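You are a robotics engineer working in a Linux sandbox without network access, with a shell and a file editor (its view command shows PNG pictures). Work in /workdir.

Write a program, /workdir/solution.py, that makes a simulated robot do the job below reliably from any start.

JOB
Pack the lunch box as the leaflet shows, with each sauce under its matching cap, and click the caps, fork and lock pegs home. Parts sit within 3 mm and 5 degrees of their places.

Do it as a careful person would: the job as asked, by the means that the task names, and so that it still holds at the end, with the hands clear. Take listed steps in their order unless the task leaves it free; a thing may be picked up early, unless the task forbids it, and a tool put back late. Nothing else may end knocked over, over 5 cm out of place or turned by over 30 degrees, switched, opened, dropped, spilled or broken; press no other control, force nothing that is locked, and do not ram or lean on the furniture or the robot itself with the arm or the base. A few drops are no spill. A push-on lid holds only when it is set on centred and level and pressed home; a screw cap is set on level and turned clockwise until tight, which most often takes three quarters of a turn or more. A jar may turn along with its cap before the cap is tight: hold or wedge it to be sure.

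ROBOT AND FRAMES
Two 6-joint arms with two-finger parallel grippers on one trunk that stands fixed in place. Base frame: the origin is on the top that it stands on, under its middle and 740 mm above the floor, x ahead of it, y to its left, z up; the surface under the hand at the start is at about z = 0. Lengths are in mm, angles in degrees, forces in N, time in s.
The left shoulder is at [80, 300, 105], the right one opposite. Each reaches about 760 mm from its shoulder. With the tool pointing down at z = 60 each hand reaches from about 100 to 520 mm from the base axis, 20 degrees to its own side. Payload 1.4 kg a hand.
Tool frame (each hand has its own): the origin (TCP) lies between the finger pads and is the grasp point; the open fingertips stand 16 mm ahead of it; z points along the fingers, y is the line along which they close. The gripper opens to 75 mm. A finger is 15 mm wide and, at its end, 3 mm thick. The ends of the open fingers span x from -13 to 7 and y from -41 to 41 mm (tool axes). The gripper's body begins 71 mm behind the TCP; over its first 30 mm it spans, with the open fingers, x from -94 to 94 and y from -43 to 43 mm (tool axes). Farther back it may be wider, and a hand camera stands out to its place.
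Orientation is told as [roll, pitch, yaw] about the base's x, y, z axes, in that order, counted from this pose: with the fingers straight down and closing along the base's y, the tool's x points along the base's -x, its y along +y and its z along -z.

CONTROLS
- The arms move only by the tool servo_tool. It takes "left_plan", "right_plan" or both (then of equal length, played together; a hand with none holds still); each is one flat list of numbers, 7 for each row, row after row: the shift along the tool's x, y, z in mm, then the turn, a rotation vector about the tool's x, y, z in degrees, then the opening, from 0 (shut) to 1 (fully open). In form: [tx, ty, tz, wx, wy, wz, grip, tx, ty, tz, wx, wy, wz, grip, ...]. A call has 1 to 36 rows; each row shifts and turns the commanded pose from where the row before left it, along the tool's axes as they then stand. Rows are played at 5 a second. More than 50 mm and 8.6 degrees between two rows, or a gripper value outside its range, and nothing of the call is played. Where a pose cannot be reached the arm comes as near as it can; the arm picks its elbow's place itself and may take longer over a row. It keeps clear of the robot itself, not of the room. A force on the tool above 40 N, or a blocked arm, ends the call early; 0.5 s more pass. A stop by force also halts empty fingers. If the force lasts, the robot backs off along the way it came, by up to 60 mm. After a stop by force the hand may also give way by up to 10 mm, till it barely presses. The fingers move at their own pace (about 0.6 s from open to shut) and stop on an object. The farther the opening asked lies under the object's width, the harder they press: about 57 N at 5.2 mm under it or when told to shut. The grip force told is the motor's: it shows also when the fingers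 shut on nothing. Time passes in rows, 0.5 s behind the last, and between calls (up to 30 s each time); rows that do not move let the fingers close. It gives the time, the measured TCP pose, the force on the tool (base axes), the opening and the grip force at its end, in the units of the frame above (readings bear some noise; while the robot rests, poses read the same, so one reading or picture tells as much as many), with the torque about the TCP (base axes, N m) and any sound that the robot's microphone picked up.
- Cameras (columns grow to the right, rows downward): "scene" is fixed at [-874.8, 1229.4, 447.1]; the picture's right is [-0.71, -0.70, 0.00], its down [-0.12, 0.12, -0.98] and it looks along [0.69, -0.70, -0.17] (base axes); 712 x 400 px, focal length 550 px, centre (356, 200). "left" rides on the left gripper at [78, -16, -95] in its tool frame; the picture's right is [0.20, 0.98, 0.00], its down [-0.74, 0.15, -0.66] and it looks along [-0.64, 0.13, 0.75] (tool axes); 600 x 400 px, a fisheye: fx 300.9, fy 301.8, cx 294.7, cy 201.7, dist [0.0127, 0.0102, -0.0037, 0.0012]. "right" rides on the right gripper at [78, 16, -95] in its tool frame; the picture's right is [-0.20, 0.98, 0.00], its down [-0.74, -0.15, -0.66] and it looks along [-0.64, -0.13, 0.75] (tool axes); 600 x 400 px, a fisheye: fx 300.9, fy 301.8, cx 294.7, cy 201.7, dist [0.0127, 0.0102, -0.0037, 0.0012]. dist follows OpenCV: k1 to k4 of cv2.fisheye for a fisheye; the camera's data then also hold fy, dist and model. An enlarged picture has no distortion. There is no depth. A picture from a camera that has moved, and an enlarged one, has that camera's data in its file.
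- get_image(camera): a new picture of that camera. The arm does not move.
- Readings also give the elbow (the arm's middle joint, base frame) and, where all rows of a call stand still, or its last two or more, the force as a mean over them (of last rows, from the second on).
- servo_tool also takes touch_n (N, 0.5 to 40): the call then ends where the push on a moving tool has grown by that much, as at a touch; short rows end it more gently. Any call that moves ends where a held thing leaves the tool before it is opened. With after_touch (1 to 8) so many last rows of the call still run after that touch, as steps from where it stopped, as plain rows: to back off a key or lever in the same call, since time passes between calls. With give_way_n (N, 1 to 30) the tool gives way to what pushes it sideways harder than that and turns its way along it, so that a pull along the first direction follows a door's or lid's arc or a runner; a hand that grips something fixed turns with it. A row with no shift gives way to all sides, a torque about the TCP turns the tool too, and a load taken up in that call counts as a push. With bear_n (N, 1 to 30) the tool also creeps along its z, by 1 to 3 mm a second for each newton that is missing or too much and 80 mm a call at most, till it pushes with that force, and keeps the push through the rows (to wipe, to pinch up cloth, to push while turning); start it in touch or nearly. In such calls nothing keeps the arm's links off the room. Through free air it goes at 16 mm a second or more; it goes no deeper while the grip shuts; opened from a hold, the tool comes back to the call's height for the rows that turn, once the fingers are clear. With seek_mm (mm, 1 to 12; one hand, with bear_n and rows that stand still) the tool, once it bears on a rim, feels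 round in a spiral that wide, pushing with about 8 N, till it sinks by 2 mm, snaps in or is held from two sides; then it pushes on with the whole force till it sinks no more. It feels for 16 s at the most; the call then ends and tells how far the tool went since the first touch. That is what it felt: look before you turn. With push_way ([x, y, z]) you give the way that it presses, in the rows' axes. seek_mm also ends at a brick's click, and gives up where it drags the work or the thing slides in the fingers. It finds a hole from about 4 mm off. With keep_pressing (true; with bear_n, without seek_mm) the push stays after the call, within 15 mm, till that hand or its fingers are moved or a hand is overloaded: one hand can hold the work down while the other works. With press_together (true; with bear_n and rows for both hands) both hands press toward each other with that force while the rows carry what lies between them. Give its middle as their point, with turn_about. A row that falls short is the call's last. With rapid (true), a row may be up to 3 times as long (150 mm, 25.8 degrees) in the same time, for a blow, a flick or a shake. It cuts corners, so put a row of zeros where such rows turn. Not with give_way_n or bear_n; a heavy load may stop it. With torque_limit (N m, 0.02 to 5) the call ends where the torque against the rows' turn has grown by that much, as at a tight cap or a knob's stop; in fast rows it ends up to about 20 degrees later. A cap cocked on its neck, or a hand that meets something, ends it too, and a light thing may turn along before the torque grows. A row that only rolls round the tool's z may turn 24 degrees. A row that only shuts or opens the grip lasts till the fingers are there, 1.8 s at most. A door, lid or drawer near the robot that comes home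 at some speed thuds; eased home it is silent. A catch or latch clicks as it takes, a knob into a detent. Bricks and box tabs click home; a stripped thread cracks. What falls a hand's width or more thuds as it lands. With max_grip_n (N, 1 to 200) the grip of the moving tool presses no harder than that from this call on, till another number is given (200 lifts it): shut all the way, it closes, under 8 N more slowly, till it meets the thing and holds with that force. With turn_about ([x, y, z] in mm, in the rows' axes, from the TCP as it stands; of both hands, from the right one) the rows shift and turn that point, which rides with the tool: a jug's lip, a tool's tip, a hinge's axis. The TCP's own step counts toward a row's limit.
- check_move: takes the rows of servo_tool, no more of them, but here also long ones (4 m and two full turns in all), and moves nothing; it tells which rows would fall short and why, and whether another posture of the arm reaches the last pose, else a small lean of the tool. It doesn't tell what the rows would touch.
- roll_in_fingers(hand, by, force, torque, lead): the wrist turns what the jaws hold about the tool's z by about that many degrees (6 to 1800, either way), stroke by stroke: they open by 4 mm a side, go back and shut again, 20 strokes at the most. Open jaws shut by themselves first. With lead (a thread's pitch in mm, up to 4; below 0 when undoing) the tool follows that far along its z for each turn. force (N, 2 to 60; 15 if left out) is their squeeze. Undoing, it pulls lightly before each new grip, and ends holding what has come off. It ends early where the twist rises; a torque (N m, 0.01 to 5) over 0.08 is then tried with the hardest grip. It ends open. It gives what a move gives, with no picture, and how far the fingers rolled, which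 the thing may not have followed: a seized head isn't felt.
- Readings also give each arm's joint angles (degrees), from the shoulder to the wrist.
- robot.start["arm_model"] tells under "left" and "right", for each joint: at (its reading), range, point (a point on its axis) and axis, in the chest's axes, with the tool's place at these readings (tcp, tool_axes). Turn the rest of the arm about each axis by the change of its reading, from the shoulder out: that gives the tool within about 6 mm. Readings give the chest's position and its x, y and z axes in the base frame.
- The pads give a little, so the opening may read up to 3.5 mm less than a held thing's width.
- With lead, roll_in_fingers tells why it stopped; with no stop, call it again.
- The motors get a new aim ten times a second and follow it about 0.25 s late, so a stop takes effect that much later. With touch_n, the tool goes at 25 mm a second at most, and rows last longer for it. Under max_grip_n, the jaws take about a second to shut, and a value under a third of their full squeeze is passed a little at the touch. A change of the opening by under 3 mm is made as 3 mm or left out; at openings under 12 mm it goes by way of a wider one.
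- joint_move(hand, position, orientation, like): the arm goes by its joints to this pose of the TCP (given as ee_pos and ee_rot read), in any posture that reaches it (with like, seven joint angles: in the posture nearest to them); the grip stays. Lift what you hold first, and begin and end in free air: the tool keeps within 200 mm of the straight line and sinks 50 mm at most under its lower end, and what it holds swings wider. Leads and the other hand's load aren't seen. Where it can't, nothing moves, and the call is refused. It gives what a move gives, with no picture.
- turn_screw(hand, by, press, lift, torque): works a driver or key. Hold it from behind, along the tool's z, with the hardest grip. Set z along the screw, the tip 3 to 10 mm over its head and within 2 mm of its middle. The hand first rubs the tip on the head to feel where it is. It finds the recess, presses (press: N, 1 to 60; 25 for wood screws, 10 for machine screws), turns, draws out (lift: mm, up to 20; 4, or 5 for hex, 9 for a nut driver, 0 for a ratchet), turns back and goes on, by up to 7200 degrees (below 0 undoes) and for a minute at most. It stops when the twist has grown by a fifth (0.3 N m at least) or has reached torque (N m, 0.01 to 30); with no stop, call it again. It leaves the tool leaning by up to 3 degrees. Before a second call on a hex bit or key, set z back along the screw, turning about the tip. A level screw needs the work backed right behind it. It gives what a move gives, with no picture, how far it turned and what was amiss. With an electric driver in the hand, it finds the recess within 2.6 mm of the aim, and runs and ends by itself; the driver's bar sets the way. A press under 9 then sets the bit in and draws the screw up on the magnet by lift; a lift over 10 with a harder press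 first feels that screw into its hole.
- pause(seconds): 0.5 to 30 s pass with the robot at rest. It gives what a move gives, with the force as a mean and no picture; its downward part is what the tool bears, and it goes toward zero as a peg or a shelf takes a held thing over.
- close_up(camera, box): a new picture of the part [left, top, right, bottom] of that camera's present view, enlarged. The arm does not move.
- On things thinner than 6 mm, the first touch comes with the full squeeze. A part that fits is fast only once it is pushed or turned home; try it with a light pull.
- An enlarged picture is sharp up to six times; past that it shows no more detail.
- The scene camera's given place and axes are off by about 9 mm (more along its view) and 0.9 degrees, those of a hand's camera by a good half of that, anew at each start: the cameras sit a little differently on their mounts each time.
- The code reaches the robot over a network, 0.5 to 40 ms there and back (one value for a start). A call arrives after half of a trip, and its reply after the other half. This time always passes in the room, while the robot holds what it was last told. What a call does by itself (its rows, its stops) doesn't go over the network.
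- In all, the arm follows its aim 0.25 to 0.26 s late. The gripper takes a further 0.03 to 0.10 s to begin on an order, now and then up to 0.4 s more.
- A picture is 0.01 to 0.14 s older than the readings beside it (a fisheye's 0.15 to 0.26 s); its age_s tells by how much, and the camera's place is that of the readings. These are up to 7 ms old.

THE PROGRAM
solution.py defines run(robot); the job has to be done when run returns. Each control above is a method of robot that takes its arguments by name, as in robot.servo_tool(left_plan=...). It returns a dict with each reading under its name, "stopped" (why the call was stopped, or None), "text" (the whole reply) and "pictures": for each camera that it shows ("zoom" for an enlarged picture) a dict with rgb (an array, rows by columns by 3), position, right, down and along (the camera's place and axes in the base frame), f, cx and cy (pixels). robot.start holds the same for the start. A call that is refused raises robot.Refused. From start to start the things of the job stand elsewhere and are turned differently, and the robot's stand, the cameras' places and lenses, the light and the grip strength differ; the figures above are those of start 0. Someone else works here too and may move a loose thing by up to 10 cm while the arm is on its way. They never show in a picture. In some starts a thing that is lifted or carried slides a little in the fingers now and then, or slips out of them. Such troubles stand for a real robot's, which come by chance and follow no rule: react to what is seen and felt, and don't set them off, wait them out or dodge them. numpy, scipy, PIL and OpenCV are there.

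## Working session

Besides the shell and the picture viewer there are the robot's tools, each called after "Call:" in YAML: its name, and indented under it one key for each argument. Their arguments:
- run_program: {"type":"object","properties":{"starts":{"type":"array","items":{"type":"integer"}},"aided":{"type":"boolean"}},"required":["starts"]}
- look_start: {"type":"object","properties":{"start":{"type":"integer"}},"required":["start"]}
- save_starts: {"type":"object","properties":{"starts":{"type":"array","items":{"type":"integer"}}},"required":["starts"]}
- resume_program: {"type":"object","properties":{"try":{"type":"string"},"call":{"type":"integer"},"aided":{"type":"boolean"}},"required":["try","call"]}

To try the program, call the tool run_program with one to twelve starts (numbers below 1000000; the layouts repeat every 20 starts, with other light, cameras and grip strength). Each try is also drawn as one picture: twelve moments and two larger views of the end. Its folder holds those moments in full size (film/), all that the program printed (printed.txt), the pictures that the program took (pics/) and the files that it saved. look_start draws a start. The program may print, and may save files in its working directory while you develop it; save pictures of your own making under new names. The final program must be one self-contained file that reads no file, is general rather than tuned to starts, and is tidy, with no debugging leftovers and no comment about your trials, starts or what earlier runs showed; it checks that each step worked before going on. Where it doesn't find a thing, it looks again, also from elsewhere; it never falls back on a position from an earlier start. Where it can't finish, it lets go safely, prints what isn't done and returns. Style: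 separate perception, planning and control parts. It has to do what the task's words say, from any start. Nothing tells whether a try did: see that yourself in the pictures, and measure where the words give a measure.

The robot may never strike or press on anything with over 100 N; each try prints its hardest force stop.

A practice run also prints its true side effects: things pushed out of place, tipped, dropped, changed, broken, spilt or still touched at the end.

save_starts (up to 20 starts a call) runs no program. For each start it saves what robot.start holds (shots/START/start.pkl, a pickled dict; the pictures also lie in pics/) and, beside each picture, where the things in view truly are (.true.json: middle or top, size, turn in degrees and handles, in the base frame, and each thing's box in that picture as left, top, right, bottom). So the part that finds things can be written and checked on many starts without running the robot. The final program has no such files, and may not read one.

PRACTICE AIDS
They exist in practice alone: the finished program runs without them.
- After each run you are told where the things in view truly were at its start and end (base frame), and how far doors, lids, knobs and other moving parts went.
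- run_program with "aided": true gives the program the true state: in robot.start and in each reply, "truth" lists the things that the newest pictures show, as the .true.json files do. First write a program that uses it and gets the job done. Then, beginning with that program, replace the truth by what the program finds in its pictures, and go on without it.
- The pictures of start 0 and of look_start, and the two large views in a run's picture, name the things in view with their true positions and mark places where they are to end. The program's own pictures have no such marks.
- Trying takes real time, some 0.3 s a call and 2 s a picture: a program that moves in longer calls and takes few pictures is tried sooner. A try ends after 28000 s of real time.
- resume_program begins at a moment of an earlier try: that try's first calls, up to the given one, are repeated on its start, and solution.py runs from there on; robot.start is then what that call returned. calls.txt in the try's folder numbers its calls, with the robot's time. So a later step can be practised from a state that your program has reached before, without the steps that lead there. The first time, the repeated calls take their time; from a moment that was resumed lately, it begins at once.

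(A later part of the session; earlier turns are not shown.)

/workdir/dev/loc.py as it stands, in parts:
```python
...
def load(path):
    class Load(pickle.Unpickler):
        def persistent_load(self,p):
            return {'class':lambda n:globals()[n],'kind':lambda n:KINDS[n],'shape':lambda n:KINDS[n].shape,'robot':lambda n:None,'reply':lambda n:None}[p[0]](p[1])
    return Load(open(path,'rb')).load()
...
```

```bash
cd /workdir; cat dev/loc.py dev/shots.py dev/x_drop.py dev/ed.py dev/sc.py dev/base.py; ls runs/024_start2 runs/024_start2/pics | head -40
```

```text
"""loc.py run names...: offline general search on the drop experiment"""
from v import *
import types
def load(path):
    class Load(pickle.Unpickler):
        def persistent_load(self,p):
            return {'class':lambda n:globals()[n],'kind':lambda n:KINDS[n],'shape':lambda n:KINDS[n].shape,'robot':lambda n:None,'reply':lambda n:None}[p[0]](p[1])
    return Load(open(path,'rb')).load()
if __name__=='__main__':
    R=Run(sys.argv[1]);sel=sys.argv[2:];S=[(i,a[1],k) for i,a,k in R.N if a[0]=='shot'];ims=[]
    for g in range(0,len(S),3):
        grp=S[g:g+3];name=grp[0][1]
        if sel and not any(s in name for s in sel): continue
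        shots=[]
        for i,_,k in grp:
            P=load(f'{R.dir}/shot{i}.pkl');w=P.world;th=[t for t in w.things if t.name==name and not t.found][-1]
            shots.append(w.shot(w.hands[k['hand']],R.view(i,k['gains']),th))
        tr=min(grp[-1][2]['truth'],key=lambda t:np.linalg.norm(np.array(t['centre'][:2])-th.pose[:2,3]))
        t0=time.time();f=w.locate(th,shots[:1],th.pose[:3,3],140);t1=time.time()
        def txt(f): return 'none' if f is None else f"m {f[0]:.0f} {[round(m.support,2) for m in f[3]]} d {(carry(f[1],(0,0,th.kind.shape.height/2))-tr['centre']).round()} tilt {tilt_of(f[1]):.0f}/{tr['tilt']}".replace('np.float64','')
        print(name,f'{t1-t0:.1f}s',txt(f),end=' || ')
        if f: f=w.locate(th,shots[::-1],carry(f[1],(0,0,th.kind.shape.height/2)),25)
        print(f'{time.time()-t1:.1f}s',txt(f),flush=True)
        if f and th.kind.hollow: print('   rim',[round(float(shows_rim(th.kind.shape,f[1],[s])),2) for s in shots])
        if f:
            for s in shots[1:]:
                T=inverse(s.camera)@f[1];sh=th.kind.shape_at(f[1]);im=show(s.view,sh,T,s.hands+s.known,2)
                c=(2*s.view.pixels(carry(T,(0,0,sh.height/2)))).astype(int)+600;h=120 if sh.radius<45 else 260
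                ims.append(cv2.resize(np.pad(im,((600,600),(600,600),(0,0)))[c[1]-h:c[1]+h,c[0]-h:c[0]+h],(240,240),interpolation=cv2.INTER_AREA))
    sheet(ims,6)
from v import *
R=Run(sys.argv[1]);ims=[];sel=sys.argv[2:]
for i,a,k in R.N:
    if a[0]=='shot' and (not sel or any(s in a[1] for s in sel)):
        v=R.view(i,k['gains']);tr=[t for t in k['truth'] if t['centre'][2]!=19 or t['centre'][0]<300] or k['truth']
        if not tr: continue
        c=v.pixels(carry(inverse(k['camera']),tr[0]['centre'])).astype(int);h=60 if not any(s in a[1] for s in('long','ice','wrap','fork')) else 120
        im=np.pad(v.rgb.clip(0,255).astype(np.uint8),((300,300),(300,300),(0,0)))[c[1]+300-h:c[1]+300+h,c[0]+300-h:c[0]+300+h]
        im=cv2.resize(im,(210,210),interpolation=cv2.INTER_CUBIC);cv2.putText(im,f'{i}',(3,16),0,.5,(255,0,255),1);ims.append(im)
sheet(ims,6)

# ---- experiment: let each part fall on the way and look at it ----
def _truth(robot, name):
    key = {'wrap': 'wrap', 'lid': 'lid', 'fork': 'fork', 'shaker': 'shaker', 'lock peg': 'peg'}.get(name, name.replace(' cap', ' pot cap'))
    return [t for t in LOG[-1][2].get('truth', []) if key in t['name']]
def _work(self):
    self.bring_box()
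    dice = np.random.default_rng(SEED)
    for k in ORDER:
        step = self.steps[k]; part = step.part
        try:
            arm = self.use(step.hand)
            self.pick(arm, step)
            x, y = SPOTS[k]
            goal = arm.pose.copy(); goal[:3, 3] = (x, y, self.height(arm))
            cand = [pose(goal[:3, 3], turn((0, 0, a)) @ goal[:3, :3]) for a in range(-90, 91, 15)]
            goal = max(cand, key=lambda t: min(reach_margin(arm.hand, t), 10) + dice.random())
            arm.travel(goal, self.height(arm))
            back = shifted(arm.pose, (-25, 20 * arm.hand.side, 0))
            arm.opening = step.width + 10
            arm.follow(straight(arm.pose, back, 4), 25, 2)
            there = part.pose[:3, 3] * (1, 1, 0); part.lose()
            yaws = []
            for j in range(3):
                view = self.view_of(arm, there + (0, 0, 20), yaws, (250, 220, 170)[j])
                tr = _truth(None, part.name)
                if tr: there = min((np.array(t['centre']) for t in tr), key=lambda c: np.linalg.norm(c[:2] - there[:2]) - 50 * (abs(c[2] - 19) > 3)) * (1, 1, 0)
                cam = inverse(arm.hand.camera.pose)
                self.observe(arm, view, self.box)
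                note('shot', part.name, hand=arm.name, camera=arm.hand.camera.pose, gains=arm.hand.gains, truth=tr)
                _Save(open(f'shot{len(LOG) - 1}.pkl', 'wb')).dump(self)
            print(part.name, len(LOG) - 1, [(t['centre'], t['yaw'], t['tilt']) for t in tr])
        except (Trouble, Stuck) as e:
            print(part.name, 'trouble', e); part.lose(); self.back_off(self.at_work)
Packer.work = _work
def sub(f,a,b,n=1):
    f='/workdir/src/'+{'a':'a_geometry','b':'b_models','c':'c_vision','d':'d_estimate','e':'e_plan','f':'f_control','g':'g_job'}[f]+'.py'
    s=open(f).read(); assert s.count(a)>=1,(f,a); assert n!=1 or s.count(a)==1,('many',f,a); open(f,'w').write(s.replace(a,b))
"""sc.py run...: last true pose of each part in the box's frame (dx dy dz yaw tilt)"""
import sys,glob,pickle,numpy as np
SEAT={'ice pack':(0,42,12,0),'wrap':(0,42,36,0),'long div':(0,5,30,0),'short div':(53,-34.5,30,90),'pot':(None,-36,26,None),'cap':(None,-36,46,None),'shaker':(75,-36,29,None),'lid':(0,0,76,0),'fork':(7.7,-42,81,0),'peg':(0,None,71,None)}
def w(a,p): return (a+p/2)%p-p/2
def score(d):
    L,N=pickle.load(open(d+'/log.pkl','rb'));last={};box=None
    for i,(n,k,r) in enumerate(L):
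        tr=r.get('truth') or []
        box=([t for t in tr if t['name']=='lunch box'] or [box])[0]
        if not box: continue
        a=np.radians(box['yaw']);Rm=np.array([[np.cos(a),np.sin(a)],[-np.sin(a),np.cos(a)]])
        for t in tr:
            key=[s for s in SEAT if s in t['name']]
            if not key: continue
            p=np.r_[Rm@(np.array(t['centre'][:2])-box['centre'][:2]),t['centre'][2]];key=key[-1];nm=t['name']
            if key=='peg':
                if abs(p[0])>30 or abs(p[1])>110: continue
                nm+='+' if p[1]>0 else '-'
            x,y,z,yaw=SEAT[key]
            if x is None: x=min((-68,-22,24),key=lambda v:abs(v-p[0]))
            if y is None: y=88*np.sign(p[1])
            last[nm]=(p-(x,y,z),0 if yaw is None else w(t['yaw']-box['yaw']-yaw,360 if key in('lid','fork') else 180),t.get('tilt'),x)
    out=[]
    for nm,(e,yaw,tilt,x) in last.items():
        bad=np.linalg.norm(e)>2.9 or abs(yaw)>4 or (tilt or 0)>4
        s=nm.replace('lunch ','').replace('rolled lettuce ','').replace(' pot cap','C').replace(' pot','').replace(' divider','').replace('mini ','').replace('lock ','').replace('box ','').replace(' pack','')
        out.append(f"{'!!' if bad else ''}{s}({e[0]:.0f},{e[1]:.0f},{e[2]:.0f}|{yaw:.0f},{tilt})")
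    return ' '.join(out).replace('-0,','0,').replace('-0|','0|')
if __name__=='__main__':
    for a in sys.argv[1:]:
        for d in sorted(glob.glob(f'/workdir/runs/{a}*')): print(d.split('/')[-1],score(d))
import numpy as np, pickle
from scipy.spatial.transform import Rotation as Rot
R0 = np.diag([-1.0, 1.0, -1.0])
def rpy_to_R(rpy):
    return Rot.from_euler("xyz", rpy, degrees=True).as_matrix() @ R0
def R_to_rpy(R):
    return Rot.from_matrix(R @ R0).as_euler("xyz", degrees=True)
LOG=[]
class Rec:
    def __init__(s, robot):
        s.r=robot; s.last=robot.start; s.grip={'left':1.0,'right':1.0}
        LOG.append(('start',{},robot.start))
    def call(s,name,**kw):
        r=getattr(s.r,name)(**kw)
        LOG.append((name,kw,r))
        if 'left_ee_pos' in r or 'right_ee_pos' in r: s.last={**s.last,**r}
        return r
    def pose(s,h):
        return np.array(s.last[h+'_ee_pos']), rpy_to_R(s.last[h+'_ee_rot'])
    def rel(s,h,dp,dR=np.eye(3),step=40,astep=8,hold=0,grip=None,**kw):
        p,R=s.pose(h)
        if grip is not None: s.grip[h]=grip
        rv=Rot.from_matrix(dR).as_rotvec()
        n=max(1,int(np.ceil(max(np.linalg.norm(dp)/step,np.degrees(np.linalg.norm(rv))/astep))))
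        rows=[]
        for i in range(n):
            Ri=Rot.from_rotvec(rv*i/n).as_matrix()@R
            rows+=list(Ri.T@np.array(dp)/n)+list(np.degrees(Ri.T@rv/n))+[s.grip[h]]
        rows+=[0,0,0,0,0,0,s.grip[h]]*hold
        return s.call('servo_tool',**{h+'_plan':[float(x) for x in rows]},**kw)
    def goto(s,h,p1,rpy,**kw):
        p,R=s.pose(h)
        return s.rel(h,np.array(p1)-p,rpy_to_R(rpy)@R.T,**kw)
    def show(s,h,tag=''):
        l=s.last
        print(tag,h,l['time_s'],l[h+'_ee_pos'],l[h+'_ee_rot'],'F',l[h+'_force'],'w',l[h+'_width'],'q',l[h+'_joint angles'],l['stopped'])
def dump():
    pickle.dump(LOG,open('log.pkl','wb'))
def rotm(ax,deg):
    return Rot.from_rotvec(np.array(ax,float)*np.radians(deg)).as_matrix()
def ik(side,p,R):
    """q = base yaw, shoulder, elbow, wrist pitch, wrist yaw, roll as read (left signs)"""
    sg=1 if side=='left' else -1
    w=np.array(p)-166.3*R[:,2]-44.0*R[:,0]-[60,300*sg,105]
    az=np.arctan2(w[1],w[0])
    Rz=rotm([0,0,1],np.degrees(az))
    z=Rz.T@R[:,2]
    pit=np.arctan2(-z[2],z[0]); yaw=np.arcsin(z[1])
    r=np.hypot(w[0],w[1])-20-74.05*np.cos(pit); h=w[2]+74.05*np.sin(pit)
    d=np.hypot(r,h); l1,l2=264.0,np.hypot(245,60)
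    c=(l1*l1+d*d-l2*l2)/(2*l1*d)
    if abs(c)>1: return None
    q2=np.arctan2(r,h)-np.arccos(c)
    e=np.array([r-l1*np.sin(q2),h-l1*np.cos(q2)])
    fp=np.arctan2(-e[1],e[0])+np.arctan2(60,245)
    M=(Rz@rotm([0,1,0],np.degrees(pit))@rotm([0,0,1],np.degrees(yaw))).T@R
    roll=np.arctan2(-M[1,0],-M[2,0])
    return np.array([-sg*np.degrees(az),np.degrees(q2),90+np.degrees(fp-q2),np.degrees(pit-fp),90+sg*np.degrees(yaw),sg*np.degrees(roll)])
def proj(pic,P):
    P=np.atleast_2d(P)-pic['position']
    c=P@np.array([pic['right'],pic['down'],pic['along']]).T
    if pic.get('model')=='fisheye':
        r=np.hypot(c[:,0],c[:,1])+1e-9; t=np.arctan2(r,c[:,2]); k=pic['dist']
        d=t*(1+k[0]*t**2+k[1]*t**4+k[2]*t**6+k[3]*t**8)/r
        return np.c_[pic['cx']+pic['f']*d*c[:,0],pic['cy']+pic['fy']*d*c[:,1]]
    return np.c_[pic['cx']+pic['f']*c[:,0]/c[:,2],pic['cy']+pic['f']*c[:,1]/c[:,2]]
class Arm(Rec):
    def __init__(s,robot):
        super().__init__(robot)
        s.cmd={h:s.pose(h) for h in('left','right')}
    def go(s,h,p1,R1,step=40,astep=8,hold=0,grip=None,**kw):
        if np.shape(R1)==(3,): R1=rpy_to_R(R1)
        p,R=s.cmd[h]; p1=np.array(p1,float)
        if grip is not None: s.grip[h]=grip
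        rv=Rot.from_matrix(R1@R.T).as_rotvec(); dp=p1-p
        n=max(1,int(np.ceil(max(np.linalg.norm(dp)/step,np.degrees(np.linalg.norm(rv))/astep))))
        rows=[]
        for i in range(n):
            Ri=Rot.from_rotvec(rv*i/n).as_matrix()@R
            rows+=list(Ri.T@dp/n)+list(np.degrees(Ri.T@rv/n))+[s.grip[h]]
        rows+=[0,0,0,0,0,0,s.grip[h]]*hold
        s.cmd[h]=(p1,R1)
        return s.call('servo_tool',**{h+'_plan':[float(x) for x in rows]},**kw)
    def look(s,h): return s.call('get_image',camera=h)['pictures'][h]
    def zoom(s,h,pic,P,w):
        u,v=proj(pic,P)[0]
        u=float(np.clip(u,w/2,600-w/2)); v=float(np.clip(v,w/3,400-w/3))
        return s.call('close_up',camera=h,box=[int(u-w/2),int(v-w/3),int(u+w/2),int(v+w/3)])['pictures']['zoom']
def truth(r,name):
    return [t for t in r['truth'] if t['name']==name]
runs/024_start2:
calls.txt
film
film.png
log.pkl
pics
printed.txt
shot114.pkl
shot116.pkl
shot118.pkl
shot135.pkl
shot137.pkl
shot139.pkl
shot153.pkl
shot155.pkl
shot157.pkl
shot172.pkl
shot174.pkl
shot176.pkl
shot190.pkl
shot192.pkl
shot194.pkl
shot209.pkl
shot211.pkl
shot213.pkl
shot229.pkl
shot231.pkl
shot233.pkl
shot249.pkl
shot251.pkl
shot253.pkl
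shot267.pkl
shot269.pkl
shot271.pkl
shot286.pkl
shot288.pkl
shot290.pkl
shot33.pkl
shot35.pkl
shot37.pkl
```

View /workdir/start0/pics/000_left.png

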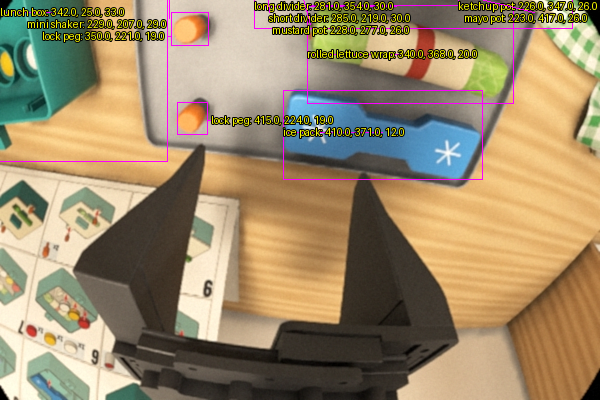

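```bash
cd /workdir; cat runs/024_start2/printed.txt | cut -c1-200 | head -30; cat dev/v.py; python3 - <<'E'
import pickle
L,N=pickle.load(open('/workdir/runs/023_start3/log.pkl','rb'))
for i,(n,k,r) in enumerate(L):
    if r.get('stopped') or r.get('heard'): print(i,n,r.get('stopped'),r.get('heard'))
print([k for k in L[3][2]], L[3][0]); print([ (n,[k for k in r]) for n,k,r in L if n=='get_image'][0])
E
```

```text
lock peg 37 [([416.0, 225.0, 19.0], -89.0, 0), ([361.0, 109.0, 15.0], -164.0, 0)]
lock peg 54 [([216.0, 28.0, 19.0], -179.0, 1), ([361.0, 109.0, 15.0], -164.0, 0)]
shaker 73 [([409.0, 36.0, 11.0], -115.0, 90)]
ketchup pot 97 [([331.0, 128.0, 18.0], -179.0, 90)]
mustard pot 118 [([199.0, -25.0, 26.0], -119.0, 0)]
mayo pot 139 [([216.0, 139.0, 18.0], -117.0, 90)]
short divider 157 [([246.0, 231.0, 15.0], -85.0, 68)]
long divider 176 [([398.0, 112.0, 9.0], -139.0, 94)]
wrap 194 [([233.0, 300.0, 27.0], -133.0, 40)]
ice pack 213 [([225.0, 16.0, 66.0], -116.0, 9)]
red cap 233 [([200.0, -101.0, 20.0], 117.0, 180)]
yellow cap 253 [([327.0, -126.0, 14.0], -18.0, 26)]
white cap 271 [([149.0, -137.0, 6.0], -22.0, 180)]
fork 290 [([395.0, -75.0, 6.0], -29.0, 180)]
"""v.py run [list | idx... | name substring]: overlays of logged sightings"""
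import os,sys
sys.path.insert(0,'/workdir/dev')
from lib import *
KINDS={k.name:k for k in [TRAY,BOX,ICE_PACK,WRAP,LONG_DIVIDER,SHORT_DIVIDER,*POTS.values(),*CAPS.values(),SHAKER,LID,FORK,PEG]}
class Run:
    def __init__(s,name):
        s.dir=glob.glob(f'/workdir/runs/{name}*')[0] if '_' not in name else f'/workdir/runs/{name}'
        s.L,s.N=pickle.load(open(s.dir+'/log.pkl','rb'))
        fs=[f for f in sorted(glob.glob(s.dir+'/pics/*.png'),key=lambda f:int(os.path.basename(f).split('_')[0])) if not os.path.basename(f).startswith('000')]
        ids=[i for i,(n,k,r) in enumerate(s.L) if n in('get_image','close_up')]
        s.files=dict(zip(ids,fs[len(fs)-len(ids):]));s.ok=len(ids)==len(fs)
        s.S={}
        for i,a,k in s.N:
            if a[0]=='sight': s.S.setdefault(i,[]).append((a[1],k))
    def view(s,i,gains=None):
        p=dict(list(s.L[i][2]['pictures'].values())[0]);p['rgb']=np.array(Image.open(s.files[i]).convert('RGB'))
        if gains is None: gains=s.S[i][0][1]['gains'] if i in s.S else (1,1,1)
        return View(p,gains)
    def others(s,k): return [(hand_shape(round(max(o,0)*5)/5),T) for o,T in k['hands']]+[(KINDS[n].shape,T) for n,T in k['others']]
    def draw(s,i,scale=1,only=None):
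        v=s.view(i);sets=[];best={}
        for n,k in s.S.get(i,[]):
            if only and only not in n: continue
            if n not in best or k['support']>=best[n]['support'] or k['found']: best[n]=k
        for n,k in best.items():
            c=Contour(v,KINDS[n].shape,k['frame']@pose_of(k['change']),s.others(k))
            if not len(c.points): continue
            o,wt=c.borders(v,3);ok=((abs(o)<2.5*np.hypot(.3,.12*c.scale)[:,None])&(wt>.15)).any(1)
            sets+=[(c.pixels[~ok],(255,0,255)),(c.pixels[ok],(255,255,0))]
        im=overlay(v,sets,scale);cv2.putText(im,str(i),(5,22),0,.7,(255,0,255),2);return im
if __name__=='__main__':
    R=Run(sys.argv[1]);a=sys.argv[2:]
    if not a:
        print(R.ok)
        for i in R.files: print(i,os.path.basename(R.files[i]),' '.join(f"{n}:{k['support']:.2f}" for n,k in R.S.get(i,[]))[:170])
    else:
        sc=1;cols=3
        for x in list(a):
            if x.startswith('s='): sc=float(x[2:]);a.remove(x)
            if x.startswith('c='): cols=int(x[2:]);a.remove(x)
        sheet([R.draw(int(i),sc) for i in a],min(cols,len(a)))
77 servo_tool stopped in row 32 (left hand): the held thing left the tool; the commanded pose is now the measured one None
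['stopped', 'text', 'taken', 'truth', 'pictures'] get_image
('get_image', ['stopped', 'text', 'taken', 'truth', 'pictures'])
```

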